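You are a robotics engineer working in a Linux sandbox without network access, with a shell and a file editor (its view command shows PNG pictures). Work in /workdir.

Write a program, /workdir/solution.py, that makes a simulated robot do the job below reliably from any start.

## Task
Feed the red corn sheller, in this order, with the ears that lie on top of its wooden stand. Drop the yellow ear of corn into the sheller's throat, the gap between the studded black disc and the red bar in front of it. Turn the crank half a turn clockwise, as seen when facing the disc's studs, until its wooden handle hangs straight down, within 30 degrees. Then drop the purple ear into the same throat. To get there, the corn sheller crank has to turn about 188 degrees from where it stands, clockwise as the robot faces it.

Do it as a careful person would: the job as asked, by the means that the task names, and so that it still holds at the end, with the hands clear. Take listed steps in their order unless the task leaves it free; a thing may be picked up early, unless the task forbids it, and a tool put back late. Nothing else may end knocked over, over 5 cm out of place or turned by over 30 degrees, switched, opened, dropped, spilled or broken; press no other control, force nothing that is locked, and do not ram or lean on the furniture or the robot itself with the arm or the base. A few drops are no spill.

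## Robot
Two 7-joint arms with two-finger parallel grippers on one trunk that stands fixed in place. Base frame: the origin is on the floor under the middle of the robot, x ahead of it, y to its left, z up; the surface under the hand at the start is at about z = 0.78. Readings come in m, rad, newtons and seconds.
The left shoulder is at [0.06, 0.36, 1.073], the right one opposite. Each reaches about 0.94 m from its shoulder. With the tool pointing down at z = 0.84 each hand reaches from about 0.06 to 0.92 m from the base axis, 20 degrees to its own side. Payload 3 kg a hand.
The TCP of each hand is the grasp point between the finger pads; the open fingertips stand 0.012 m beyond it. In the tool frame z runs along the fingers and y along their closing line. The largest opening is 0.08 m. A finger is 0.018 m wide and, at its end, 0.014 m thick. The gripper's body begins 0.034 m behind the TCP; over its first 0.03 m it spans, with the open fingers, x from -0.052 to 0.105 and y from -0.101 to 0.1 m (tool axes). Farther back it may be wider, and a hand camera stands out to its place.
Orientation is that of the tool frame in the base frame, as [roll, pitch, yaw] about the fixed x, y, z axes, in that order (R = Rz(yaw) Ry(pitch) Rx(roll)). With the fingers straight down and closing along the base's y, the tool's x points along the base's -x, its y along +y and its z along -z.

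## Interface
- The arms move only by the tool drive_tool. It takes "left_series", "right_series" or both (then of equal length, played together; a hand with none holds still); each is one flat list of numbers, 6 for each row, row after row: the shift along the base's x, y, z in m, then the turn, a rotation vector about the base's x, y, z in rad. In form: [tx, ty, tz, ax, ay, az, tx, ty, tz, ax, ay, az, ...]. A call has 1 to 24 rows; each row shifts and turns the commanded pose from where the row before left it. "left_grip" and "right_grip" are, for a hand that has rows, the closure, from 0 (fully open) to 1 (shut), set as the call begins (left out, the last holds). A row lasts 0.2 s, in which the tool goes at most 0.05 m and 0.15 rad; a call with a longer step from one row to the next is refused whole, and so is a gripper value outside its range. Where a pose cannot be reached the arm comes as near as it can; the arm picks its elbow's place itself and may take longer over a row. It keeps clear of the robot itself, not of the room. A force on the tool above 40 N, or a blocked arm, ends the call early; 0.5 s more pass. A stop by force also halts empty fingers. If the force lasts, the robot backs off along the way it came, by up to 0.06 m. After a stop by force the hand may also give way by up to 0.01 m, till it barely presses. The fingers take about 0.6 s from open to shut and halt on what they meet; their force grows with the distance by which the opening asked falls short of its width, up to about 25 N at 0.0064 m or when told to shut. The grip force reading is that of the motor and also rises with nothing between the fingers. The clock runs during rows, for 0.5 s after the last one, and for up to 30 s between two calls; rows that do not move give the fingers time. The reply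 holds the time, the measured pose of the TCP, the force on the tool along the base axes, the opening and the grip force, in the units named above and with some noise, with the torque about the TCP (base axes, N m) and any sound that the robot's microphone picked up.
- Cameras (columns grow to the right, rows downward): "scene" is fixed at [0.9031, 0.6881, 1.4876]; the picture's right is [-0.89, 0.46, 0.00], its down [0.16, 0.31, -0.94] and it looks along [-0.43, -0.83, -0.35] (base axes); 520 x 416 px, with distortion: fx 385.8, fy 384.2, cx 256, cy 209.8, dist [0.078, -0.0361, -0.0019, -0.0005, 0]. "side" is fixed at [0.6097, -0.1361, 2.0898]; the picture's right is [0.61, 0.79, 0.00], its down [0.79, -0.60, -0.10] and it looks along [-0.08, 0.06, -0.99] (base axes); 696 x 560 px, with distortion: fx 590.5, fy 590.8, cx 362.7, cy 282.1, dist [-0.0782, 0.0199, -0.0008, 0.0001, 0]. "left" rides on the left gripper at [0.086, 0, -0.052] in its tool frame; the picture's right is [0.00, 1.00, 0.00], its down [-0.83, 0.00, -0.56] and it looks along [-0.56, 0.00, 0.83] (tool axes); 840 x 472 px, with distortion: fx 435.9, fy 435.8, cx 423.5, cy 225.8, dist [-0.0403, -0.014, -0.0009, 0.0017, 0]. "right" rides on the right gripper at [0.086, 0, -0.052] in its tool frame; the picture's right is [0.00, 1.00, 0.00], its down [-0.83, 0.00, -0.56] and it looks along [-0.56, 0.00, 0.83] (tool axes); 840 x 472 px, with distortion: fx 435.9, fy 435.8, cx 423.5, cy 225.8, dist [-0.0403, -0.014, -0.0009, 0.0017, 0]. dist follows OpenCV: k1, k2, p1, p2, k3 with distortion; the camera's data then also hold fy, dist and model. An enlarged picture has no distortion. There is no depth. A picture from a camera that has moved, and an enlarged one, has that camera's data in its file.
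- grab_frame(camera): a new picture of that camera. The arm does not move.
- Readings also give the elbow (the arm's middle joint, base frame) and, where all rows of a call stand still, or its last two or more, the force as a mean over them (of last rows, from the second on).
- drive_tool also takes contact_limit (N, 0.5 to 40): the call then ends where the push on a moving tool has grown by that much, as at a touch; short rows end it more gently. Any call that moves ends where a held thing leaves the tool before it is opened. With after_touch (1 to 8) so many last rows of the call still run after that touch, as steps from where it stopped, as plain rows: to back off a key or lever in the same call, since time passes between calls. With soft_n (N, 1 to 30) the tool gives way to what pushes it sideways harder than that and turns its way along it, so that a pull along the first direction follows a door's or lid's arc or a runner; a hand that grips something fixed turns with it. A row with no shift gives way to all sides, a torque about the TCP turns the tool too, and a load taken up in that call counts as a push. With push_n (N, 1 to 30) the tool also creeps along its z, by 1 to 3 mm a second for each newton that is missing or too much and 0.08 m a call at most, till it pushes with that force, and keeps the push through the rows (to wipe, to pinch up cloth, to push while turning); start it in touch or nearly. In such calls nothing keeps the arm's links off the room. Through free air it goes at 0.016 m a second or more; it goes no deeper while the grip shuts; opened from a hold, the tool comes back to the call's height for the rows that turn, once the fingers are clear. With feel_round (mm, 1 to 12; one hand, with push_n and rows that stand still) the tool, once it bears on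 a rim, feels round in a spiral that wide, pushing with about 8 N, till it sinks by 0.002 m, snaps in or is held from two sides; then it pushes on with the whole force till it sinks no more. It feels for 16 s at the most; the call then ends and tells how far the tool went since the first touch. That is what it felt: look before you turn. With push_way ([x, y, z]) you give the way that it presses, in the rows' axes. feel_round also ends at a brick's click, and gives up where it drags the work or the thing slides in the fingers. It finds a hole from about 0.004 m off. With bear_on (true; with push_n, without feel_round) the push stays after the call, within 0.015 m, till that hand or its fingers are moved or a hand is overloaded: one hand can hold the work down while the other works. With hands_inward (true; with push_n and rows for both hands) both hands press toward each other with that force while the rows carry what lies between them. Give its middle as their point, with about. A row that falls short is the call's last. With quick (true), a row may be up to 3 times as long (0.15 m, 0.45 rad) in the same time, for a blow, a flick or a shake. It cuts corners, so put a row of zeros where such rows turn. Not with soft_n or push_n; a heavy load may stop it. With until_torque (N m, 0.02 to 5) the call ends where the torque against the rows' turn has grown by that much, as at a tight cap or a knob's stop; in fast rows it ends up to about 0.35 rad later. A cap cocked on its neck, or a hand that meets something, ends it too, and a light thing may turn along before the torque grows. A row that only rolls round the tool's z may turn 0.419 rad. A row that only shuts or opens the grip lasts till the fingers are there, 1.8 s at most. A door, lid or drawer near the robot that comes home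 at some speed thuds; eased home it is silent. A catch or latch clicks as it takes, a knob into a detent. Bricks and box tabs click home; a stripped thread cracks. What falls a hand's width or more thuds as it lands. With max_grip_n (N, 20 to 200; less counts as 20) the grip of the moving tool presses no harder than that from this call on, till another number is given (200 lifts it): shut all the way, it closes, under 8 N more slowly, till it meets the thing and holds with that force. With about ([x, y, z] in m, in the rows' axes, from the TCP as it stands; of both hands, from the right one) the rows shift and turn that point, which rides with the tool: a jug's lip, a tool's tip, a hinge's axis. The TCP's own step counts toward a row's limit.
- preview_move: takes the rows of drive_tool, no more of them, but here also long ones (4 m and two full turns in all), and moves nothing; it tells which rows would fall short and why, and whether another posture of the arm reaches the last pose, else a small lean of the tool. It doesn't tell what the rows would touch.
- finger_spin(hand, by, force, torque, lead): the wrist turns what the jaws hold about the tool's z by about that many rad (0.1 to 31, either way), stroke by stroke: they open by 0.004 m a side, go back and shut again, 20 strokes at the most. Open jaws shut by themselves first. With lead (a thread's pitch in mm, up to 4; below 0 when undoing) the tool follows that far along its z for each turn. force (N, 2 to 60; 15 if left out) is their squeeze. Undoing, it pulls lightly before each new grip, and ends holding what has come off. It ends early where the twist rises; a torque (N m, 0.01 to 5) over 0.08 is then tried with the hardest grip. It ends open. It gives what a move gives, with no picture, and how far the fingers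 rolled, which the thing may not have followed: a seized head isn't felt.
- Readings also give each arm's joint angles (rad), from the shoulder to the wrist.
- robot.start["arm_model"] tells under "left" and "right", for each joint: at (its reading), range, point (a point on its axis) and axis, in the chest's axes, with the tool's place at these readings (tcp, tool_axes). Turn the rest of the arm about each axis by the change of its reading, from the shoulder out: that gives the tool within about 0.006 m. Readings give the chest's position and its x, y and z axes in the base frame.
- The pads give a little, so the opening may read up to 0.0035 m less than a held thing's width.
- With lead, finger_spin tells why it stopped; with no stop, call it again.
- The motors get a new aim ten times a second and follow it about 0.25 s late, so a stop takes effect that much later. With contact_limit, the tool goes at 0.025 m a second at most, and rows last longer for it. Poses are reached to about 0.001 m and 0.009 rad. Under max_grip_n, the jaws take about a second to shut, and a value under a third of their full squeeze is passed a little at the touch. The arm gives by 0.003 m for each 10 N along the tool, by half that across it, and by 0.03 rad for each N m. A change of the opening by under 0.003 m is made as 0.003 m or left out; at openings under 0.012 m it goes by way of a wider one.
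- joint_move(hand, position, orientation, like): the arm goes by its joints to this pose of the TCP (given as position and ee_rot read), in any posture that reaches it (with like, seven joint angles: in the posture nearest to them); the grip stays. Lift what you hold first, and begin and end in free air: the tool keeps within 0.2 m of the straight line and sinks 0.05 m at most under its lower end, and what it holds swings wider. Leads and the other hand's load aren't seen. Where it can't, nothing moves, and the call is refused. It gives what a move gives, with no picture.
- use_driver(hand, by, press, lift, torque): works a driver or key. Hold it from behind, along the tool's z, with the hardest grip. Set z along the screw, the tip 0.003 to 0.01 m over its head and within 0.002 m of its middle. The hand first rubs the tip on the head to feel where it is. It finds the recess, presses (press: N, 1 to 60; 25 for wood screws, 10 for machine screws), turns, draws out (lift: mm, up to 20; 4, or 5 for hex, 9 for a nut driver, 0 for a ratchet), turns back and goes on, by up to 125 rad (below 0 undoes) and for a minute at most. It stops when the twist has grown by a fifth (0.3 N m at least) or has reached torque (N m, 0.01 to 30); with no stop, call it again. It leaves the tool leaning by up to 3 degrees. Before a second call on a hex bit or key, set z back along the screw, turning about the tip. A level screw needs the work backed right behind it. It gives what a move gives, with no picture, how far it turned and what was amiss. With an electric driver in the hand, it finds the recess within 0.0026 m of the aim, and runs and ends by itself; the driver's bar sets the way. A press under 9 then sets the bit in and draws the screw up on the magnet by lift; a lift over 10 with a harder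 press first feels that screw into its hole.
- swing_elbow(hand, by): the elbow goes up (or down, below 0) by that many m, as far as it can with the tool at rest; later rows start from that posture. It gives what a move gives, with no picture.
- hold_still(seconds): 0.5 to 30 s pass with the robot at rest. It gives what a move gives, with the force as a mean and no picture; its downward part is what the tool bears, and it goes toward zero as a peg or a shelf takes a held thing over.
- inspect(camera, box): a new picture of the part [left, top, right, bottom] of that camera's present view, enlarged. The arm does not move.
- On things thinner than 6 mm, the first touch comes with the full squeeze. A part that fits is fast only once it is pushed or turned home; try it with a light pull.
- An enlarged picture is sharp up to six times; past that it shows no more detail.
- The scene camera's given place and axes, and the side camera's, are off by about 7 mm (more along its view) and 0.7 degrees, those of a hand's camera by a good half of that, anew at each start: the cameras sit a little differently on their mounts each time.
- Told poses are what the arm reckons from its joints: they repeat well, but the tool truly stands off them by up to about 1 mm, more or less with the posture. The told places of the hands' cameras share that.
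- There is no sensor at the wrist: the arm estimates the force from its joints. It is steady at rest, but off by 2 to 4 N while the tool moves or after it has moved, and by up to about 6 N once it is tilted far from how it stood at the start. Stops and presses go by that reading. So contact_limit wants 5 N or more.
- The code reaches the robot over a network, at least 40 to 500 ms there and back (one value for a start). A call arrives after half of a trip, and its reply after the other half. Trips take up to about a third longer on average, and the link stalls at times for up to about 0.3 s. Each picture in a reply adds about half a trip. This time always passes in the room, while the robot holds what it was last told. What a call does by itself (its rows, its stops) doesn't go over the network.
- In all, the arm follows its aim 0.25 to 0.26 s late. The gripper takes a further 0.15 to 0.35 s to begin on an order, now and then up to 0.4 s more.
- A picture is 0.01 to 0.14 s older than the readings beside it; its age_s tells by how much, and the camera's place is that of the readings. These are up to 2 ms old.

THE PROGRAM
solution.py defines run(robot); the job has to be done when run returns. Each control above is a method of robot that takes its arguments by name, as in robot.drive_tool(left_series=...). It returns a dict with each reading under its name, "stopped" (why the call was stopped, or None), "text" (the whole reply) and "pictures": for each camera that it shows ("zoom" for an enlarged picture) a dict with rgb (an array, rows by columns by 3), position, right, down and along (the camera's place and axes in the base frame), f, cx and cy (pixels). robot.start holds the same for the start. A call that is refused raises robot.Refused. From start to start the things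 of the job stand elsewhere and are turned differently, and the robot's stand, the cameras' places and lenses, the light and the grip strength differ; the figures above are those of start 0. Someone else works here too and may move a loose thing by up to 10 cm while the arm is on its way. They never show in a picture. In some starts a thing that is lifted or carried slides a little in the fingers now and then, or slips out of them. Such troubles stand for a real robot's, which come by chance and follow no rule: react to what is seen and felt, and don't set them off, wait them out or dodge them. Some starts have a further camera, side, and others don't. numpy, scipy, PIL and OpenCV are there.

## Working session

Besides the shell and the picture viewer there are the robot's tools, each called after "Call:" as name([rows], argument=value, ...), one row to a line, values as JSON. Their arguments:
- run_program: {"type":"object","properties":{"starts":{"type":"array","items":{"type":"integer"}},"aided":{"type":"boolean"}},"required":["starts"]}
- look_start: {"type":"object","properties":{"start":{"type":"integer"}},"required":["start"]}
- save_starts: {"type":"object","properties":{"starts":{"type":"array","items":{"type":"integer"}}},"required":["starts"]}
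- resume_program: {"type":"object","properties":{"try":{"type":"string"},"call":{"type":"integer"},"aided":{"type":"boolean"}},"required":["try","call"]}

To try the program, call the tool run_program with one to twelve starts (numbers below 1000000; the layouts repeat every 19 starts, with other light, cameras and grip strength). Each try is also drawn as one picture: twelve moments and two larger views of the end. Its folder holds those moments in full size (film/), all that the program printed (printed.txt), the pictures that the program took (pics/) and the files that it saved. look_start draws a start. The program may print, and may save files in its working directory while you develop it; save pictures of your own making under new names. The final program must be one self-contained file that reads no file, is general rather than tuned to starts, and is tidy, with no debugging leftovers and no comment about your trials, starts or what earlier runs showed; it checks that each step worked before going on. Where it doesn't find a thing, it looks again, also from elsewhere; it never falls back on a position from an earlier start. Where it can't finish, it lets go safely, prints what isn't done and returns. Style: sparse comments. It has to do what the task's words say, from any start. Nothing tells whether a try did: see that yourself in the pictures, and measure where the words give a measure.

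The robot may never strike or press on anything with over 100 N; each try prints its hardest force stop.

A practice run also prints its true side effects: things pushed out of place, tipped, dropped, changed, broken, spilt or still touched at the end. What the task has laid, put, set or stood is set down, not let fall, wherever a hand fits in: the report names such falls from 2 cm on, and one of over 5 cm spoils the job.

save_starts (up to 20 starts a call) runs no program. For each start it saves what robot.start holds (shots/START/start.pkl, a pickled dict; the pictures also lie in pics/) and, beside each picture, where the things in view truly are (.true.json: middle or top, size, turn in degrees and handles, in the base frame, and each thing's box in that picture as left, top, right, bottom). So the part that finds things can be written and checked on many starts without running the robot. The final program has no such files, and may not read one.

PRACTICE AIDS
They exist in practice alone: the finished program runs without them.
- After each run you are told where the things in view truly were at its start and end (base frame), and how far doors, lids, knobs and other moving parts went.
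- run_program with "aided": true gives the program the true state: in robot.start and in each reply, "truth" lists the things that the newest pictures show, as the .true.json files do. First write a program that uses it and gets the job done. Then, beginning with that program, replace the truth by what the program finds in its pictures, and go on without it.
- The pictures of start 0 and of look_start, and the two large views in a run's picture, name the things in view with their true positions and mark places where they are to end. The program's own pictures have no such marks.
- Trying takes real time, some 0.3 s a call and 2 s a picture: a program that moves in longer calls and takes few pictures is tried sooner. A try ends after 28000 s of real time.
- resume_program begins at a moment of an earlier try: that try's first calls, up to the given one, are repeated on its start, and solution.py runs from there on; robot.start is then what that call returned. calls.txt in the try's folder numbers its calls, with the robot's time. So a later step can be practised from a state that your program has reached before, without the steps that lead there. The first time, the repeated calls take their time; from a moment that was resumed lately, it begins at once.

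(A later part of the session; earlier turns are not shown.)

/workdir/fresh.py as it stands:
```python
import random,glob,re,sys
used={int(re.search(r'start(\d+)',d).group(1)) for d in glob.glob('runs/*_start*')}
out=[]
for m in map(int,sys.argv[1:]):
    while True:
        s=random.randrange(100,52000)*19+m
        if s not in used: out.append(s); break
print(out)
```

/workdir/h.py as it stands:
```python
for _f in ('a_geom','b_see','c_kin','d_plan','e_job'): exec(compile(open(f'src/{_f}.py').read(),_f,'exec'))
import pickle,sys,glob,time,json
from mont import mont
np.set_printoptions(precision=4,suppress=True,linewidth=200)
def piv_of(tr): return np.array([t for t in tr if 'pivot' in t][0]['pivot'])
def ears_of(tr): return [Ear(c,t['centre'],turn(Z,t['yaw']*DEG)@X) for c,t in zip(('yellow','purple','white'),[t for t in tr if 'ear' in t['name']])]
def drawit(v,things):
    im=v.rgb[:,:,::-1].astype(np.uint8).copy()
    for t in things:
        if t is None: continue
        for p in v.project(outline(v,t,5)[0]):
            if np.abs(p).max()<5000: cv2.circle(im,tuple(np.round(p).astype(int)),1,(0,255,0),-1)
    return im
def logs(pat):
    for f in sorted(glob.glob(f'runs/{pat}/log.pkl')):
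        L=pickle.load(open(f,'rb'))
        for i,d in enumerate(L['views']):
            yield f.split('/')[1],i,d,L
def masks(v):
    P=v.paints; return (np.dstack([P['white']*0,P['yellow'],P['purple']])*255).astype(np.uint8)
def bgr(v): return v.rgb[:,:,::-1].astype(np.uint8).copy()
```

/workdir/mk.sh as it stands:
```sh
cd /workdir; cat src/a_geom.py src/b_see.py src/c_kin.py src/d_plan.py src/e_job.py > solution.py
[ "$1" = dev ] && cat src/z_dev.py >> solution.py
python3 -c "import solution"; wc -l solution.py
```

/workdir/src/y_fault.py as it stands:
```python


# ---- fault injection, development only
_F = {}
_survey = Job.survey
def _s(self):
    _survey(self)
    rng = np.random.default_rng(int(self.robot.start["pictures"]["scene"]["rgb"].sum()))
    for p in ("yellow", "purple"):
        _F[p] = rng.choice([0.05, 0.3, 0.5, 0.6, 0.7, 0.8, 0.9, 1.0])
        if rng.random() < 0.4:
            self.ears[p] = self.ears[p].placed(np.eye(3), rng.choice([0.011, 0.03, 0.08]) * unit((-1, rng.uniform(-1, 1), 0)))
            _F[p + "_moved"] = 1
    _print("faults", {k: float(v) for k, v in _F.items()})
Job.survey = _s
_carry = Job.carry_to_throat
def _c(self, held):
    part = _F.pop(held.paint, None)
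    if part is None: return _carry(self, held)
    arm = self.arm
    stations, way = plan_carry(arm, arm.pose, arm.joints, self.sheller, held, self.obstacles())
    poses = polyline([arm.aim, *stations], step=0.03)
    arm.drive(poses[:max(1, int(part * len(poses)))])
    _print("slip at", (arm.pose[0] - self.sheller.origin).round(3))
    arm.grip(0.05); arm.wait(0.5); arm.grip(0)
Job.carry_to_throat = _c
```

```bash
cd /workdir && grep -E 'still_there|search_ear|plan_grasp|in_hand|try_feeding' runs/012_start999331/trace.txt | cut -c1-170; echo; grep -E 'still_there|search_ear|plan_grasp|in_hand|try_feeding' runs/012_start77715/trace.txt | cut -c1-170; grep -n 'view' runs/012_start999331/trace.txt | head -30; cat t20.py
```

```text
  search_ear -> [Ear(yellow,[-0.198  0.062 -0.2  ],[ 0.998  0.06  -0.   ]),0.934] 
  search_ear -> [Ear(yellow,[-0.198  0.062 -0.199],[ 0.998  0.058 -0.031]),0.931] 
  search_ear -> [Ear(purple,[-0.14   0.215 -0.2  ],[ 0.834 -0.551 -0.   ]),0.902] 
  search_ear -> [Ear(purple,[-0.139  0.215 -0.202],[ 0.837 -0.547 -0.022]),0.912] 
  search_ear -> [Ear(white,[ 0.134  0.278 -0.2  ],[-0.024 -1.    -0.   ]),0.884] 
  search_ear -> [Ear(white,[ 0.134  0.277 -0.2  ],[ 0.023 -0.995 -0.092]),0.895] 
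  plan_grasp -> [Grasp(right,-1,0.008,[0. 0. 0.],0.076,[-0.  0. -0.]),[ 0.373 -0.543  0.216  2.105  0.111  1.57   0.498]] 
  still_there -> Ear(yellow,[-0.196  0.064 -0.2  ],[ 0.999  0.045 -0.   ]) match [0.943,1.000]
  still_there -> Ear(yellow,[-0.197  0.064 -0.2  ],[ 0.999  0.047 -0.001]) match [0.935,1.000]
  still_there -> Ear(yellow,[-0.198  0.064 -0.2  ],[ 0.999  0.033 -0.001]) match [0.925,0.869]
  in_hand -> Ear(yellow,[-0.006  0.001  0.   ],[-0.997 -0.013  0.072])   TRUE 
try_feeding -> None 
    search_ear -> [Ear(yellow,[-0.021  0.007  0.008],[ 0.061  0.995 -0.074]),0.800] 
    search_ear -> [Ear(yellow,[-0.02   0.006  0.008],[ 0.063  0.996 -0.06 ]),0.810] 
  plan_grasp -> [Grasp(left,-1,0.008,[0. 0. 0.],0.076,[-0.  0. -0.]),[ 0.389 -0.266  0.255  1.866  0.066  1.533  0.05 ]] 
  still_there -> None match [0.761,0.999]
try_feeding -> None 
    search_ear -> [None,0] 
  search_ear -> [None,0] 
  search_ear -> [None,0] 
  search_ear -> [Ear(purple,[-0.139  0.214 -0.2  ],[ 0.834 -0.552 -0.   ]),0.918] 
  search_ear -> [Ear(purple,[-0.139  0.214 -0.201],[ 0.836 -0.548 -0.017]),0.920] 
  search_ear -> [Ear(white,[ 0.133  0.279 -0.2  ],[-0.01 -1.   -0.  ]),0.874] 
  search_ear -> [Ear(white,[ 0.133  0.278 -0.199],[ 0.011 -0.999 -0.046]),0.872] 
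  plan_grasp -> [Grasp(left,-1,0.008,[0. 0. 0.],0.076,[-0.  0. -0.]),[ 0.389 -0.264  0.255  1.864  0.066  1.533  0.049]] 
  still_there -> Ear(purple,[-0.133  0.212 -0.2  ],[ 0.831 -0.557 -0.   ]) match [0.893,1.000]
  still_there -> Ear(purple,[-0.138  0.215 -0.2  ],[ 0.832 -0.555 -0.001]) match [0.927,1.000]
  still_there -> Ear(purple,[-0.138  0.214 -0.199],[ 0.825 -0.566 -0.002]) match [0.928,0.881]
  in_hand -> Ear(purple,[-0.015  0.001 -0.001],[-0.994 -0.     0.108])   TRUE 
try_feeding -> None 
    search_ear -> [Ear(purple,[-0.045  0.019  0.035],[-0.044 -0.995  0.085]),0.824] 

  search_ear -> [Ear(yellow,[-0.264  0.065 -0.2  ],[-0.871 -0.491 -0.   ]),0.905] 
  search_ear -> [Ear(yellow,[-0.265  0.064 -0.201],[-0.872 -0.49  -0.01 ]),0.911] 
  search_ear -> [Ear(purple,[-0.203  0.315 -0.2  ],[ 0.195 -0.981  0.   ]),0.915] 
  search_ear -> [Ear(purple,[-0.203  0.316 -0.203],[ 0.195 -0.981  0.002]),0.920] 
  search_ear -> [Ear(white,[ 0.135  0.279 -0.2  ],[-0.021 -1.    -0.   ]),0.841] 
  search_ear -> [Ear(white,[ 0.134  0.278 -0.197],[-0.    -0.999 -0.043]),0.846] 
  plan_grasp -> [Grasp(right,1,0.008,[0. 0. 0.],0.076,[-0.  0. -0.]),[ 0.446 -0.614  0.28   2.144  0.16   1.592  0.167]] 
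  still_there -> Ear(yellow,[-0.264  0.065 -0.2  ],[-0.871 -0.491 -0.   ]) match [0.914,1.000]
  still_there -> Ear(yellow,[-0.265  0.065 -0.2  ],[-0.877 -0.481 -0.   ]) match [0.862,1.000]
  still_there -> Ear(yellow,[-0.265  0.064 -0.201],[-0.888 -0.459 -0.001]) match [0.893,0.772]
  in_hand -> Ear(yellow,[-0.006 -0.001  0.001],[ 1.     0.004 -0.002])   TRUE 
try_feeding -> None 
    search_ear -> [Ear(yellow,[-0.019 -0.005  0.001],[ 0.091 -0.986 -0.137]),0.777] 
    search_ear -> [Ear(yellow,[-0.019 -0.003  0.006],[-0.14   0.944  0.299]),0.798] 
  plan_grasp -> [Grasp(left,-1,0.008,[0. 0. 0.],0.076,[-0.  0. -0.]),[ 0.215 -0.619  0.118  2.17   0.068  1.588 -1.062]] 
  still_there -> Ear(purple,[-0.202  0.316 -0.2  ],[ 0.189 -0.982 -0.   ]) match [0.930,1.000]
  still_there -> Ear(purple,[-0.202  0.317 -0.2  ],[ 0.177 -0.984 -0.001]) match [0.892,1.000]
  still_there -> Ear(purple,[-0.204  0.316 -0.2  ],[ 0.156 -0.988 -0.001]) match [0.892,0.859]
  in_hand -> Ear(purple,[-0.017  0.001 -0.002],[-0.995 -0.006  0.1  ])   TRUE 
try_feeding -> None 
    search_ear -> [Ear(purple,[-0.046  0.008  0.037],[ 0.054 -0.997 -0.047]),0.883] 
4:  [view 0 right]
6:  [view 1 right]
8:  [view 2 left]
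10:  [view 3 left]
26:    [view 4 right]
30:    [view 5 right]
33:    [view 6 right]
39:    [view 7 right]
50:  [view 8 right]
52:  [view 9 right]
57:  [view 10 right]
77:  [view 11 right]
81:  [view 12 right]
83:  [view 13 right]
91:    [view 14 left]
95:  [view 15 right]
97:  [view 16 right]
101:  [view 17 right]
103:  [view 18 right]
105:  [view 19 left]
107:  [view 20 left]
120:    [view 21 left]
124:    [view 22 left]
127:    [view 23 left]
133:    [view 24 left]
144:  [view 25 right]
146:  [view 26 right]
151:  [view 27 right]
from h import *
ims=[]
for n,i,d,L in logs(sys.argv[1]):
    if str(i) in sys.argv[2:]:
        v=View(d['cam'],d,L['mounts'][d['cam']]); ims+=[bgr(v),masks(v)]
mont(ims,'v/a.png',2 if len(ims)<8 else 4,700 if len(ims)<8 else 490,394 if len(ims)<8 else 275)
```

```bash
cd /workdir && python3 t20.py 012_start999331 14 21 24
```

```text
(no output)
```

View /workdir/v/a.png

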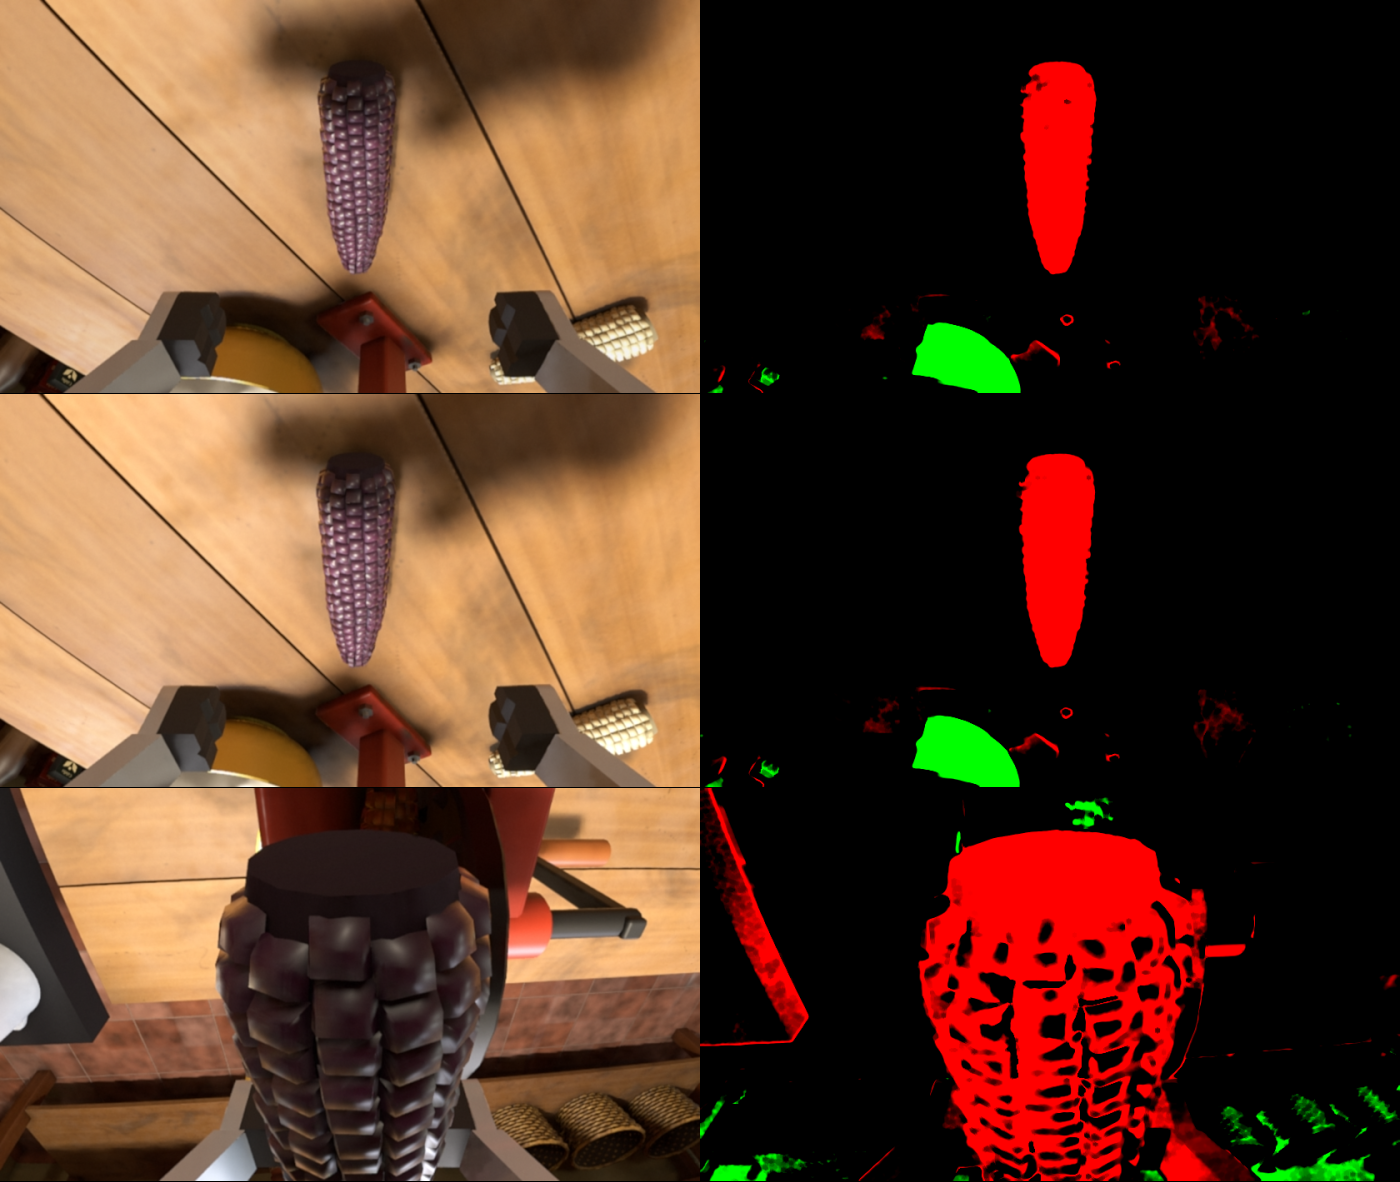

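```bash
cd /workdir && sh mk.sh dev && cat src/y_fault.py >> solution.py
```

```text
1280 solution.py
```

Call:
run_program(starts=[38,39,40,41,42,43,44,45,46,47,48,49], aided=true)

```text
start 38: the program ran to its end; ended at 326 s after 185 calls; force stops 0; side effects: none; picture: runs/019_start38/film.png
truly, at the start (base frame, m): dried corn ear middle [0.331, -0.137, 0.799], turned 54.0 degrees; corn sheller's throat top [0.575, -0.18, 0.985], turned 0.0 degrees; corn sheller crank middle [0.641, -0.177, 1.022], turned to 172.0 degrees (shut 0.0, open 360.0); dried corn ear middle [0.468, 0.068, 0.799], turned -54.0 degrees
truly, at the end (base frame, m): dried corn ear middle [0.581, -0.196, 1.008], turned 89.0 degrees; corn sheller's throat top [0.575, -0.18, 0.985], turned 0.0 degrees; corn sheller crank middle [0.641, -0.181, 0.978], turned to 357.2 degrees (shut 0.0, open 360.0); dried corn ear middle [0.556, -0.17, 1.035], turned 85.0 degrees
truly, parts that move: corn sheller crank turns from 0 (shut) to 360 (open) degrees: 172 at the start, 171.8 to 357.2 on the way, 357.2 at the end
faults {'yellow': 0.7, 'yellow_moved': 1.0, 'purple': 0.7}
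slip at [-0.184  0.003  0.136]
slip at [-0.113  0.176  0.135]
Both ears are in the throat and the crank's handle hangs down.
cpu 32 feeds 5 turns 2 stops 0

start 39: the program ran to its end; ended at 287 s after 159 calls; force stops 0; side effects: none; picture: runs/019_start39/film.png
truly, at the start (base frame, m): dried corn ear middle [0.369, 0.005, 0.799], turned -1.0 degrees; corn sheller's throat top [0.575, -0.08, 0.985], turned 0.0 degrees; corn sheller crank middle [0.641, -0.077, 1.022], turned to 172.0 degrees (shut 0.0, open 360.0); dried corn ear middle [0.455, 0.24, 0.799], turned 82.0 degrees
truly, at the end (base frame, m): dried corn ear middle [0.581, -0.08, 1.008], turned 89.0 degrees; corn sheller's throat top [0.575, -0.08, 0.985], turned 0.0 degrees; corn sheller crank middle [0.641, -0.081, 0.978], turned to 357.4 degrees (shut 0.0, open 360.0); dried corn ear middle [0.555, -0.081, 1.037], turned 87.0 degrees
truly, parts that move: corn sheller crank turns from 0 (shut) to 360 (open) degrees: 172 at the start, 172 to 357.4 on the way, 357.4 at the end
faults {'yellow': 0.3, 'purple': 0.6}
slip at [-0.272  0.086  0.107]
slip at [-0.102  0.223  0.134]
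Both ears are in the throat and the crank's handle hangs down.
cpu 25 feeds 4 turns 2 stops 0

start 40: the program ran to its end; ended at 297 s after 159 calls; force stops 0; side effects: none; picture: runs/019_start40/film.png
truly, at the start (base frame, m): dried corn ear middle [0.333, -0.041, 0.799], turned -90.0 degrees; corn sheller's throat top [0.575, -0.13, 0.985], turned 0.0 degrees; corn sheller crank middle [0.641, -0.127, 1.022], turned to 172.0 degrees (shut 0.0, open 360.0); dried corn ear middle [0.436, 0.253, 0.799], turned 145.0 degrees
truly, at the end (base frame, m): dried corn ear middle [0.581, -0.128, 1.008], turned -89.0 degrees; corn sheller's throat top [0.575, -0.13, 0.985], turned 0.0 degrees; corn sheller crank middle [0.641, -0.13, 0.978], turned to 360.3 degrees (shut 0.0, open 360.0); dried corn ear middle [0.555, -0.13, 1.036], turned -87.0 degrees
truly, parts that move: corn sheller crank turns from 0 (shut) to 360 (open) degrees: 172 at the start, 171.3 to 360.3 on the way, 360.3 at the end
faults {'yellow': 0.6, 'purple': 0.8, 'purple_moved': 1.0}
slip at [-0.212  0.035  0.136]
slip at [-0.098  0.142  0.135]
Both ears are in the throat and the crank's handle hangs down.
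cpu 25 feeds 4 turns 2 stops 0

start 41: the program ran to its end; ended at 106 s after 60 calls; force stops 0; side effects: none; picture: runs/019_start41/film.png
truly, at the start (base frame, m): dried corn ear middle [0.338, -0.092, 0.799], turned -95.0 degrees; corn sheller's throat top [0.575, -0.13, 0.985], turned 0.0 degrees; corn sheller crank middle [0.641, -0.127, 1.022], turned to 172.0 degrees (shut 0.0, open 360.0); dried corn ear middle [0.429, 0.11, 0.799], turned 174.0 degrees
truly, at the end (base frame, m): dried corn ear middle [0.571, -0.124, 0.822], turned -163.0 degrees; corn sheller's throat top [0.575, -0.13, 0.985], turned 0.0 degrees; corn sheller crank middle [0.641, -0.127, 1.022], turned to 172.0 degrees (shut 0.0, open 360.0); dried corn ear middle [0.429, 0.11, 0.799], turned 174.0 degrees
truly, parts that move: corn sheller crank turns from 0 (shut) to 360 (open) degrees: 172 at the start, 172 to 172 on the way, 172 at the end
faults {'yellow': 0.9, 'purple': 0.9}
slip at [-0.102 -0.009  0.134]
Stopped: the yellow ear wasn't found. Not done: drop the yellow ear into the throat; turn the crank till its handle hangs down; drop the purple ear into the throat; make sure that the handle still hangs down.
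cpu 19 feeds 1 turns 0 stops 0

start 42: the program ran to its end; ended at 362 s after 185 calls; force stops 0; side effects: none; picture: runs/019_start42/film.png
truly, at the start (base frame, m): dried corn ear middle [0.462, -0.057, 0.799], turned -74.0 degrees; corn sheller's throat top [0.625, -0.08, 0.985], turned 0.0 degrees; corn sheller crank middle [0.691, -0.077, 1.022], turned to 172.0 degrees (shut 0.0, open 360.0); dried corn ear middle [0.534, 0.271, 0.799], turned -176.0 degrees
truly, at the end (base frame, m): dried corn ear middle [0.631, -0.072, 1.008], turned -89.0 degrees; corn sheller's throat top [0.625, -0.08, 0.985], turned 0.0 degrees; corn sheller crank middle [0.691, -0.081, 0.978], turned to 358.1 degrees (shut 0.0, open 360.0); dried corn ear middle [0.605, -0.076, 1.036], turned -87.0 degrees
truly, parts that move: corn sheller crank turns from 0 (shut) to 360 (open) degrees: 172 at the start, 171.3 to 358.1 on the way, 358.1 at the end
faults {'yellow': 0.7, 'yellow_moved': 1.0, 'purple': 0.05, 'purple_moved': 1.0}
slip at [-0.154  0.076  0.136]
slip at [-0.159  0.347 -0.032]
Both ears are in the throat and the crank's handle hangs down.
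cpu 31 feeds 5 turns 2 stops 0

start 43: the program ran to its end; ended at 285 s after 159 calls; force stops 0; side effects: none; picture: runs/019_start43/film.png
truly, at the start (base frame, m): dried corn ear middle [0.335, -0.063, 0.799], turned -151.0 degrees; corn sheller's throat top [0.575, -0.13, 0.985], turned 0.0 degrees; corn sheller crank middle [0.641, -0.127, 1.022], turned to 172.0 degrees (shut 0.0, open 360.0); dried corn ear middle [0.397, 0.187, 0.799], turned -79.0 degrees
truly, at the end (base frame, m): dried corn ear middle [0.581, -0.126, 1.008], turned -89.0 degrees; corn sheller's throat top [0.575, -0.13, 0.985], turned 0.0 degrees; corn sheller crank middle [0.641, -0.131, 0.978], turned to 358.1 degrees (shut 0.0, open 360.0); dried corn ear middle [0.555, -0.136, 1.036], turned -87.0 degrees
truly, parts that move: corn sheller crank turns from 0 (shut) to 360 (open) degrees: 172 at the start, 172 to 358.1 on the way, 358.1 at the end
faults {'yellow': 0.6, 'purple': 0.3, 'purple_moved': 1.0}
slip at [-0.243  0.033  0.135]
slip at [-0.209  0.358  0.108]
Both ears are in the throat and the crank's handle hangs down.
cpu 26 feeds 4 turns 2 stops 0

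start 44: the program ran to its end; ended at 107 s after 60 calls; force stops 0; side effects: none; picture: runs/019_start44/film.png
truly, at the start (base frame, m): dried corn ear middle [0.406, -0.079, 0.799], turned -65.0 degrees; corn sheller's throat top [0.625, -0.13, 0.985], turned 0.0 degrees; corn sheller crank middle [0.691, -0.127, 1.022], turned to 172.0 degrees (shut 0.0, open 360.0); dried corn ear middle [0.454, 0.184, 0.799], turned -143.0 degrees
truly, at the end (base frame, m): dried corn ear middle [0.173, -0.051, 0.065], turned 81.0 degrees; corn sheller's throat top [0.625, -0.13, 0.985], turned 0.0 degrees; corn sheller crank middle [0.691, -0.127, 1.022], turned to 172.0 degrees (shut 0.0, open 360.0); dried corn ear middle [0.454, 0.184, 0.799], turned -143.0 degrees
truly, parts that move: corn sheller crank turns from 0 (shut) to 360 (open) degrees: 172 at the start, 172 to 172 on the way, 172 at the end
faults {'yellow': 0.8, 'purple': 0.05}
slip at [-0.127  0.037  0.135]
Stopped: the yellow ear wasn't found. Not done: drop the yellow ear into the throat; turn the crank till its handle hangs down; drop the purple ear into the throat; make sure that the handle still hangs down.
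cpu 18 feeds 1 turns 0 stops 0

start 45: the program ran to its end; ended at 225 s after 124 calls; force stops 0; side effects: none; picture: runs/019_start45/film.png
truly, at the start (base frame, m): dried corn ear middle [0.402, -0.117, 0.799], turned 3.0 degrees; corn sheller's throat top [0.575, -0.18, 0.985], turned 0.0 degrees; corn sheller crank middle [0.641, -0.177, 1.022], turned to 172.0 degrees (shut 0.0, open 360.0); dried corn ear middle [0.461, 0.036, 0.799], turned -33.0 degrees
truly, at the end (base frame, m): dried corn ear middle [0.581, -0.187, 1.008], turned 89.0 degrees; corn sheller's throat top [0.575, -0.18, 0.985], turned 0.0 degrees; corn sheller crank middle [0.641, -0.181, 0.978], turned to 356.7 degrees (shut 0.0, open 360.0); dried corn ear middle [0.556, -0.167, 1.036], turned -93.0 degrees
truly, parts that move: corn sheller crank turns from 0 (shut) to 360 (open) degrees: 172 at the start, 171.9 to 356.7 on the way, 356.7 at the end
faults {'yellow': 0.7, 'purple': 1.0}
slip at [-0.135  0.022  0.135]
slip at [-0.047  0.008  0.135]
Both ears are in the throat and the crank's handle hangs down.
cpu 20 feeds 3 turns 2 stops 0

start 46: the program ran to its end; ended at 344 s after 180 calls; force stops 0; side effects: none; picture: runs/019_start46/film.png
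truly, at the start (base frame, m): dried corn ear middle [0.311, -0.068, 0.799], turned 165.0 degrees; corn sheller's throat top [0.575, -0.13, 0.985], turned 0.0 degrees; corn sheller crank middle [0.641, -0.127, 1.022], turned to 172.0 degrees (shut 0.0, open 360.0); dried corn ear middle [0.462, 0.129, 0.799], turned -31.0 degrees
truly, at the end (base frame, m): dried corn ear middle [0.581, -0.134, 1.008], turned 89.0 degrees; corn sheller's throat top [0.575, -0.13, 0.985], turned 0.0 degrees; corn sheller crank middle [0.641, -0.13, 0.978], turned to 360.4 degrees (shut 0.0, open 360.0); dried corn ear middle [0.555, -0.124, 1.036], turned -93.0 degrees
truly, parts that move: corn sheller crank turns from 0 (shut) to 360 (open) degrees: 172 at the start, 171.5 to 360.4 on the way, 360.4 at the end
faults {'yellow': 0.8, 'yellow_moved': 1.0, 'purple': 0.6}
slip at [-0.151  0.032  0.134]
slip at [-0.137  0.196  0.135]
Both ears are in the throat and the crank's handle hangs down.
cpu 31 feeds 5 turns 2 stops 0

start 47: the program ran to its end; ended at 253 s after 134 calls; force stops 0; side effects: none; picture: runs/019_start47/film.png
truly, at the start (base frame, m): dried corn ear middle [0.366, -0.081, 0.799], turned -48.0 degrees; corn sheller's throat top [0.575, -0.13, 0.985], turned 0.0 degrees; corn sheller crank middle [0.641, -0.127, 1.022], turned to 172.0 degrees (shut 0.0, open 360.0); dried corn ear middle [0.38, 0.156, 0.799], turned 168.0 degrees
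truly, at the end (base frame, m): dried corn ear middle [0.581, -0.131, 1.008], turned -89.0 degrees; corn sheller's throat top [0.575, -0.13, 0.985], turned 0.0 degrees; corn sheller crank middle [0.641, -0.13, 0.978], turned to 360.1 degrees (shut 0.0, open 360.0); dried corn ear middle [0.499, -0.065, 0.799], turned 81.0 degrees
truly, parts that move: corn sheller crank turns from 0 (shut) to 360 (open) degrees: 172 at the start, 171.7 to 360.1 on the way, 360.1 at the end
faults {'yellow': 0.7, 'purple': 0.9}
slip at [-0.184  0.05   0.135]
slip at [-0.081  0.055  0.134]
Stopped: there is no room to grasp the purple ear. Not done: drop the purple ear into the throat; make sure that the handle still hangs down.
cpu 26 feeds 3 turns 2 stops 0

start 48: the program ran to its end; ended at 306 s after 160 calls; force stops 0; side effects: none; picture: runs/019_start48/film.png
truly, at the start (base frame, m): dried corn ear middle [0.332, -0.036, 0.799], turned -7.0 degrees; corn sheller's throat top [0.575, -0.13, 0.985], turned 0.0 degrees; corn sheller crank middle [0.641, -0.127, 1.022], turned to 172.0 degrees (shut 0.0, open 360.0); dried corn ear middle [0.4, 0.139, 0.799], turned -131.0 degrees
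truly, at the end (base frame, m): dried corn ear middle [0.581, -0.131, 1.008], turned -89.0 degrees; corn sheller's throat top [0.575, -0.13, 0.985], turned 0.0 degrees; corn sheller crank middle [0.641, -0.13, 0.978], turned to 359.4 degrees (shut 0.0, open 360.0); dried corn ear middle [0.555, -0.14, 1.036], turned 93.0 degrees
truly, parts that move: corn sheller crank turns from 0 (shut) to 360 (open) degrees: 172 at the start, 172 to 359.4 on the way, 359.4 at the end
faults {'yellow': 0.5, 'purple': 0.3}
slip at [-0.247  0.075  0.136]
slip at [-0.217  0.227  0.134]
Both ears are in the throat and the crank's handle hangs down.
cpu 25 feeds 4 turns 2 stops 0

start 49: the program ran to its end; ended at 101 s after 60 calls; force stops 0; side effects: corn ear on the floor; picture: runs/019_start49/film.png
truly, at the start (base frame, m): dried corn ear middle [0.459, -0.044, 0.799], turned 80.0 degrees; corn sheller's throat top [0.625, -0.13, 0.985], turned 0.0 degrees; corn sheller crank middle [0.691, -0.127, 1.022], turned to 172.0 degrees (shut 0.0, open 360.0); dried corn ear middle [0.509, 0.118, 0.799], turned 129.0 degrees
truly, at the end (base frame, m): dried corn ear middle [0.214, 0.311, 0.019], turned 170.0 degrees; corn sheller's throat top [0.625, -0.13, 0.985], turned 0.0 degrees; corn sheller crank middle [0.691, -0.127, 1.022], turned to 172.0 degrees (shut 0.0, open 360.0); dried corn ear middle [0.509, 0.118, 0.799], turned 129.0 degrees
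truly, parts that move: corn sheller crank turns from 0 (shut) to 360 (open) degrees: 172 at the start, 172 to 172 on the way, 172 at the end
faults {'yellow': 0.5, 'purple': 0.8, 'purple_moved': 1.0}
slip at [-0.216  0.133  0.14 ]
Stopped: the yellow ear wasn't found. Not done: drop the yellow ear into the throat; turn the crank till its handle hangs down; drop the purple ear into the throat; make sure that the handle still hangs down.
cpu 19 feeds 1 turns 0 stops 0
```

```bash
cd /workdir && sh mk.sh && grep -c "_LOG\|_F\b\|pickle" solution.py; sed -n '/^def plan_crank/,/^# -.* the job/p' solution.py; tail -22 solution.py
```

```text
1200 solution.py
0
def plan_crank(arm, sheller, solids):
    """Strokes (lists of poses) that move the handle on, and the pose and posture to come down from; or None.

    In a stroke the hand turns with the crank, leaning toward the side that the handle passes. Between strokes
    it swivels back round the handle. Low down a swivel would wedge it, so the last stroke takes a grip of its own."""
    def strokes_for(along, first_lean, last_lean):
        start = sheller.crank
        upper = [(40, first_lean, 14), (80, first_lean - 4, 10), (120, 62, 5), (161, last_lean + 6, 0)]
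        for end, side_lean, back_lean in np.radians(upper if start < 150 * DEG else [(180, last_lean, 0)]):
            if end > start or end == np.pi:
                rotation = sheller.axes @ turn(X, side_lean - max(start, end)) @ turn(Y, -back_lean) @ frame(-Z, X)
                yield backed((sheller.point(along, 0, CRANK_RADIUS), rotation), 0.0015), start, end
                start = end

    best, most_room = None, 0.003
    for last_lean, along, first_lean in itertools.product((54, 60, 48), (0.195, 0.185, 0.178), (66, 78, 88)):
        grips, starts, ends = zip(*strokes_for(along, first_lean, last_lean))
        strokes = list(map(sheller.arc, grips, starts, ends))
        ready = backed(strokes[0][0], 0.11)
        backward = sum(strokes, [ready])[::-1]
        by_lever = clearance(carried(hand_spheres(0.05), grips), sheller.crank_parts(0)[:1], 0)
        for posture in arm.chain.postures(backward[0], (0.15, 0, 0.3)):
            low, at_ready = rehearse(arm, backward, posture, solids, sheller.table, 0.05)
            if min(low, by_lever) <= most_room:
                continue
            top, with_crank = arm.way_up(ready, at_ready), solids + sheller.crank_parts()
            high, on_top = rehearse(arm, [ready, top], at_ready, with_crank, sheller.table, FULL_OPENING)
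            if high > most_room:
                best, most_room = (strokes, top, on_top), min(low, high, by_lever)
            if most_room > 0.01:
                return best
    return best


# ---------------------------------------------------------------- the job
            arm.grip(FULL_OPENING)


def run(robot):
    job = Job(robot)
    steps = [("find the sheller", job.survey),
             ("drop the yellow ear into the throat", lambda: job.feed("yellow")),
             ("turn the crank till its handle hangs down", lambda: job.turn_crank(10 * DEG)),
             ("drop the purple ear into the throat", lambda: job.feed_after("yellow", "purple")),
             ("make sure that the handle still hangs down", lambda: job.turn_crank(HANGING))]
    for k, (_, step) in enumerate(steps):
        try:
            step()
        except (Trouble, robot.Refused) as trouble:
            print(f"Stopped: {trouble}. Not done: {'; '.join(name for name, _ in steps[k:])}.")
            break
    else:
        print("Both ears are in the throat and the crank's handle hangs down.")
    try:
        job.clear_hands()
    except (Trouble, robot.Refused) as trouble:
        print(f"The hands aren't back at rest: {trouble}.")
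```

Call:
run_program(starts=[957581,131348,533066,266402,578935,51743,727555,366290,670424,460646,103942,828356])

```text
start 957581: the program ran to its end; ended at 172 s after 95 calls; force stops 0; side effects: none; picture: runs/020_start957581/film.png
truly, at the start (base frame, m): dried corn ear middle [0.331, -0.137, 0.799], turned 54.0 degrees; corn sheller's throat top [0.575, -0.18, 0.985], turned 0.0 degrees; corn sheller crank middle [0.641, -0.177, 1.022], turned to 172.0 degrees (shut 0.0, open 360.0); dried corn ear middle [0.468, 0.068, 0.799], turned -54.0 degrees
truly, at the end (base frame, m): dried corn ear middle [0.581, -0.179, 1.008], turned 89.0 degrees; corn sheller's throat top [0.575, -0.18, 0.985], turned 0.0 degrees; corn sheller crank middle [0.641, -0.18, 0.978], turned to 359.7 degrees (shut 0.0, open 360.0); dried corn ear middle [0.555, -0.179, 1.037], turned -93.0 degrees
truly, parts that move: corn sheller crank turns from 0 (shut) to 360 (open) degrees: 172 at the start, 172 to 359.7 on the way, 359.7 at the end
Both ears are in the throat and the crank's handle hangs down.

start 131348: the program ran to its end; ended at 195 s after 95 calls; force stops 0; side effects: none; picture: runs/020_start131348/film.png
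truly, at the start (base frame, m): dried corn ear middle [0.369, 0.005, 0.799], turned -1.0 degrees; corn sheller's throat top [0.575, -0.08, 0.985], turned 0.0 degrees; corn sheller crank middle [0.641, -0.077, 1.022], turned to 172.0 degrees (shut 0.0, open 360.0); dried corn ear middle [0.455, 0.24, 0.799], turned 82.0 degrees
truly, at the end (base frame, m): dried corn ear middle [0.58, -0.082, 1.008], turned -89.0 degrees; corn sheller's throat top [0.575, -0.08, 0.985], turned 0.0 degrees; corn sheller crank middle [0.641, -0.08, 0.978], turned to 360.7 degrees (shut 0.0, open 360.0); dried corn ear middle [0.555, -0.087, 1.036], turned 93.0 degrees
truly, parts that move: corn sheller crank turns from 0 (shut) to 360 (open) degrees: 172 at the start, 170.9 to 360.7 on the way, 360.7 at the end
Both ears are in the throat and the crank's handle hangs down.

start 533066: the program ran to its end; ended at 201 s after 95 calls; force stops 0; side effects: none; picture: runs/020_start533066/film.png
truly, at the start (base frame, m): dried corn ear middle [0.333, -0.041, 0.799], turned -90.0 degrees; corn sheller's throat top [0.575, -0.13, 0.985], turned 0.0 degrees; corn sheller crank middle [0.641, -0.127, 1.022], turned to 172.0 degrees (shut 0.0, open 360.0); dried corn ear middle [0.436, 0.253, 0.799], turned 145.0 degrees
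truly, at the end (base frame, m): dried corn ear middle [0.581, -0.127, 1.008], turned -89.0 degrees; corn sheller's throat top [0.575, -0.13, 0.985], turned 0.0 degrees; corn sheller crank middle [0.641, -0.13, 0.978], turned to 360.0 degrees (shut 0.0, open 360.0); dried corn ear middle [0.556, -0.143, 1.036], turned 93.0 degrees
truly, parts that move: corn sheller crank turns from 0 (shut) to 360 (open) degrees: 172 at the start, 172 to 360 on the way, 360 at the end
Both ears are in the throat and the crank's handle hangs down.

start 266402: the program ran to its end; ended at 179 s after 95 calls; force stops 0; side effects: none; picture: runs/020_start266402/film.png
truly, at the start (base frame, m): dried corn ear middle [0.338, -0.092, 0.799], turned -95.0 degrees; corn sheller's throat top [0.575, -0.13, 0.985], turned 0.0 degrees; corn sheller crank middle [0.641, -0.127, 1.022], turned to 172.0 degrees (shut 0.0, open 360.0); dried corn ear middle [0.429, 0.11, 0.799], turned 174.0 degrees
truly, at the end (base frame, m): dried corn ear middle [0.581, -0.128, 1.008], turned -89.0 degrees; corn sheller's throat top [0.575, -0.13, 0.985], turned 0.0 degrees; corn sheller crank middle [0.641, -0.13, 0.978], turned to 359.5 degrees (shut 0.0, open 360.0); dried corn ear middle [0.555, -0.14, 1.036], turned 93.0 degrees
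truly, parts that move: corn sheller crank turns from 0 (shut) to 360 (open) degrees: 172 at the start, 171.9 to 359.6 on the way, 359.5 at the end
Both ears are in the throat and the crank's handle hangs down.

start 578935: the program ran to its end; ended at 171 s after 95 calls; force stops 0; side effects: none; picture: runs/020_start578935/film.png
truly, at the start (base frame, m): dried corn ear middle [0.335, -0.063, 0.799], turned -151.0 degrees; corn sheller's throat top [0.575, -0.13, 0.985], turned 0.0 degrees; corn sheller crank middle [0.641, -0.127, 1.022], turned to 172.0 degrees (shut 0.0, open 360.0); dried corn ear middle [0.397, 0.187, 0.799], turned -79.0 degrees
truly, at the end (base frame, m): dried corn ear middle [0.581, -0.131, 1.008], turned -89.0 degrees; corn sheller's throat top [0.575, -0.13, 0.985], turned 0.0 degrees; corn sheller crank middle [0.641, -0.13, 0.978], turned to 359.5 degrees (shut 0.0, open 360.0); dried corn ear middle [0.555, -0.133, 1.037], turned -87.0 degrees
truly, parts that move: corn sheller crank turns from 0 (shut) to 360 (open) degrees: 172 at the start, 171.9 to 359.5 on the way, 359.5 at the end
Both ears are in the throat and the crank's handle hangs down.

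start 51743: the program ran to its end; ended at 175 s after 95 calls; force stops 0; side effects: none; picture: runs/020_start51743/film.png
truly, at the start (base frame, m): dried corn ear middle [0.406, -0.079, 0.799], turned -65.0 degrees; corn sheller's throat top [0.625, -0.13, 0.985], turned 0.0 degrees; corn sheller crank middle [0.691, -0.127, 1.022], turned to 172.0 degrees (shut 0.0, open 360.0); dried corn ear middle [0.454, 0.184, 0.799], turned -143.0 degrees
truly, at the end (base frame, m): dried corn ear middle [0.631, -0.127, 1.008], turned -89.0 degrees; corn sheller's throat top [0.625, -0.13, 0.985], turned 0.0 degrees; corn sheller crank middle [0.691, -0.131, 0.978], turned to 358.5 degrees (shut 0.0, open 360.0); dried corn ear middle [0.605, -0.126, 1.037], turned -87.0 degrees
truly, parts that move: corn sheller crank turns from 0 (shut) to 360 (open) degrees: 172 at the start, 171.4 to 358.5 on the way, 358.5 at the end
Both ears are in the throat and the crank's handle hangs down.

start 727555: the program ran to its end; ended at 191 s after 95 calls; force stops 0; side effects: none; picture: runs/020_start727555/film.png
truly, at the start (base frame, m): dried corn ear middle [0.402, -0.117, 0.799], turned 3.0 degrees; corn sheller's throat top [0.575, -0.18, 0.985], turned 0.0 degrees; corn sheller crank middle [0.641, -0.177, 1.022], turned to 172.0 degrees (shut 0.0, open 360.0); dried corn ear middle [0.461, 0.036, 0.799], turned -33.0 degrees
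truly, at the end (base frame, m): dried corn ear middle [0.581, -0.185, 1.008], turned 89.0 degrees; corn sheller's throat top [0.575, -0.18, 0.985], turned 0.0 degrees; corn sheller crank middle [0.641, -0.18, 0.978], turned to 358.9 degrees (shut 0.0, open 360.0); dried corn ear middle [0.556, -0.165, 1.036], turned -93.0 degrees
truly, parts that move: corn sheller crank turns from 0 (shut) to 360 (open) degrees: 172 at the start, 171.9 to 358.9 on the way, 358.9 at the end
Both ears are in the throat and the crank's handle hangs down.

start 366290: the program ran to its end; ended at 175 s after 95 calls; force stops 0; side effects: none; picture: runs/020_start366290/film.png
truly, at the start (base frame, m): dried corn ear middle [0.311, -0.068, 0.799], turned 165.0 degrees; corn sheller's throat top [0.575, -0.13, 0.985], turned 0.0 degrees; corn sheller crank middle [0.641, -0.127, 1.022], turned to 172.0 degrees (shut 0.0, open 360.0); dried corn ear middle [0.462, 0.129, 0.799], turned -31.0 degrees
truly, at the end (base frame, m): dried corn ear middle [0.581, -0.141, 1.008], turned 89.0 degrees; corn sheller's throat top [0.575, -0.13, 0.985], turned 0.0 degrees; corn sheller crank middle [0.641, -0.131, 0.978], turned to 357.8 degrees (shut 0.0, open 360.0); dried corn ear middle [0.556, -0.116, 1.037], turned -94.0 degrees
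truly, parts that move: corn sheller crank turns from 0 (shut) to 360 (open) degrees: 172 at the start, 172 to 357.8 on the way, 357.8 at the end
Both ears are in the throat and the crank's handle hangs down.

start 670424: the program ran to its end; ended at 173 s after 95 calls; force stops 0; side effects: none; picture: runs/020_start670424/film.png
truly, at the start (base frame, m): dried corn ear middle [0.366, -0.081, 0.799], turned -48.0 degrees; corn sheller's throat top [0.575, -0.13, 0.985], turned 0.0 degrees; corn sheller crank middle [0.641, -0.127, 1.022], turned to 172.0 degrees (shut 0.0, open 360.0); dried corn ear middle [0.38, 0.156, 0.799], turned 168.0 degrees
truly, at the end (base frame, m): dried corn ear middle [0.581, -0.131, 1.008], turned -89.0 degrees; corn sheller's throat top [0.575, -0.13, 0.985], turned 0.0 degrees; corn sheller crank middle [0.641, -0.13, 0.978], turned to 359.3 degrees (shut 0.0, open 360.0); dried corn ear middle [0.555, -0.144, 1.036], turned 93.0 degrees
truly, parts that move: corn sheller crank turns from 0 (shut) to 360 (open) degrees: 172 at the start, 171.5 to 359.4 on the way, 359.3 at the end
Both ears are in the throat and the crank's handle hangs down.

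start 460646: the program ran to its end; ended at 178 s after 96 calls; force stops 0; side effects: none; picture: runs/020_start460646/film.png
truly, at the start (base frame, m): dried corn ear middle [0.332, -0.036, 0.799], turned -7.0 degrees; corn sheller's throat top [0.575, -0.13, 0.985], turned 0.0 degrees; corn sheller crank middle [0.641, -0.127, 1.022], turned to 172.0 degrees (shut 0.0, open 360.0); dried corn ear middle [0.4, 0.139, 0.799], turned -131.0 degrees
truly, at the end (base frame, m): dried corn ear middle [0.581, -0.127, 1.008], turned -89.0 degrees; corn sheller's throat top [0.575, -0.13, 0.985], turned 0.0 degrees; corn sheller crank middle [0.641, -0.13, 0.978], turned to 359.4 degrees (shut 0.0, open 360.0); dried corn ear middle [0.555, -0.134, 1.036], turned 93.0 degrees
truly, parts that move: corn sheller crank turns from 0 (shut) to 360 (open) degrees: 172 at the start, 171.7 to 359.4 on the way, 359.4 at the end
Both ears are in the throat and the crank's handle hangs down.

start 103942: the program ran to its end; ended at 177 s after 95 calls; force stops 0; side effects: none; picture: runs/020_start103942/film.png
truly, at the start (base frame, m): dried corn ear middle [0.313, 0.009, 0.799], turned -179.0 degrees; corn sheller's throat top [0.575, -0.08, 0.985], turned 0.0 degrees; corn sheller crank middle [0.641, -0.077, 1.022], turned to 172.0 degrees (shut 0.0, open 360.0); dried corn ear middle [0.381, 0.209, 0.799], turned 115.0 degrees
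truly, at the end (base frame, m): dried corn ear middle [0.581, -0.079, 1.008], turned -89.0 degrees; corn sheller's throat top [0.575, -0.08, 0.985], turned 0.0 degrees; corn sheller crank middle [0.641, -0.081, 0.978], turned to 357.0 degrees (shut 0.0, open 360.0); dried corn ear middle [0.555, -0.085, 1.036], turned 93.0 degrees
truly, parts that move: corn sheller crank turns from 0 (shut) to 360 (open) degrees: 172 at the start, 172 to 357 on the way, 357 at the end
Both ears are in the throat and the crank's handle hangs down.

start 828356: the program ran to its end; ended at 182 s after 95 calls; force stops 0; side effects: none; picture: runs/020_start828356/film.png
truly, at the start (base frame, m): dried corn ear middle [0.354, -0.113, 0.799], turned 140.0 degrees; corn sheller's throat top [0.575, -0.18, 0.985], turned 0.0 degrees; corn sheller crank middle [0.641, -0.177, 1.022], turned to 172.0 degrees (shut 0.0, open 360.0); dried corn ear middle [0.437, 0.134, 0.799], turned -110.0 degrees
truly, at the end (base frame, m): dried corn ear middle [0.581, -0.185, 1.008], turned 89.0 degrees; corn sheller's throat top [0.575, -0.18, 0.985], turned 0.0 degrees; corn sheller crank middle [0.641, -0.181, 0.978], turned to 357.6 degrees (shut 0.0, open 360.0); dried corn ear middle [0.555, -0.167, 1.036], turned -93.0 degrees
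truly, parts that move: corn sheller crank turns from 0 (shut) to 360 (open) degrees: 172 at the start, 171.7 to 357.6 on the way, 357.6 at the end
Both ears are in the throat and the crank's handle hangs down.
```

```bash
cd /workdir && python3 fresh.py 4 11 14 15 16 17 18 4 15 16 17 7
```

```text
[771689, 492605, 269985, 452842, 922219, 882985, 309091, 788086, 385411, 894840, 152815, 347669]
```

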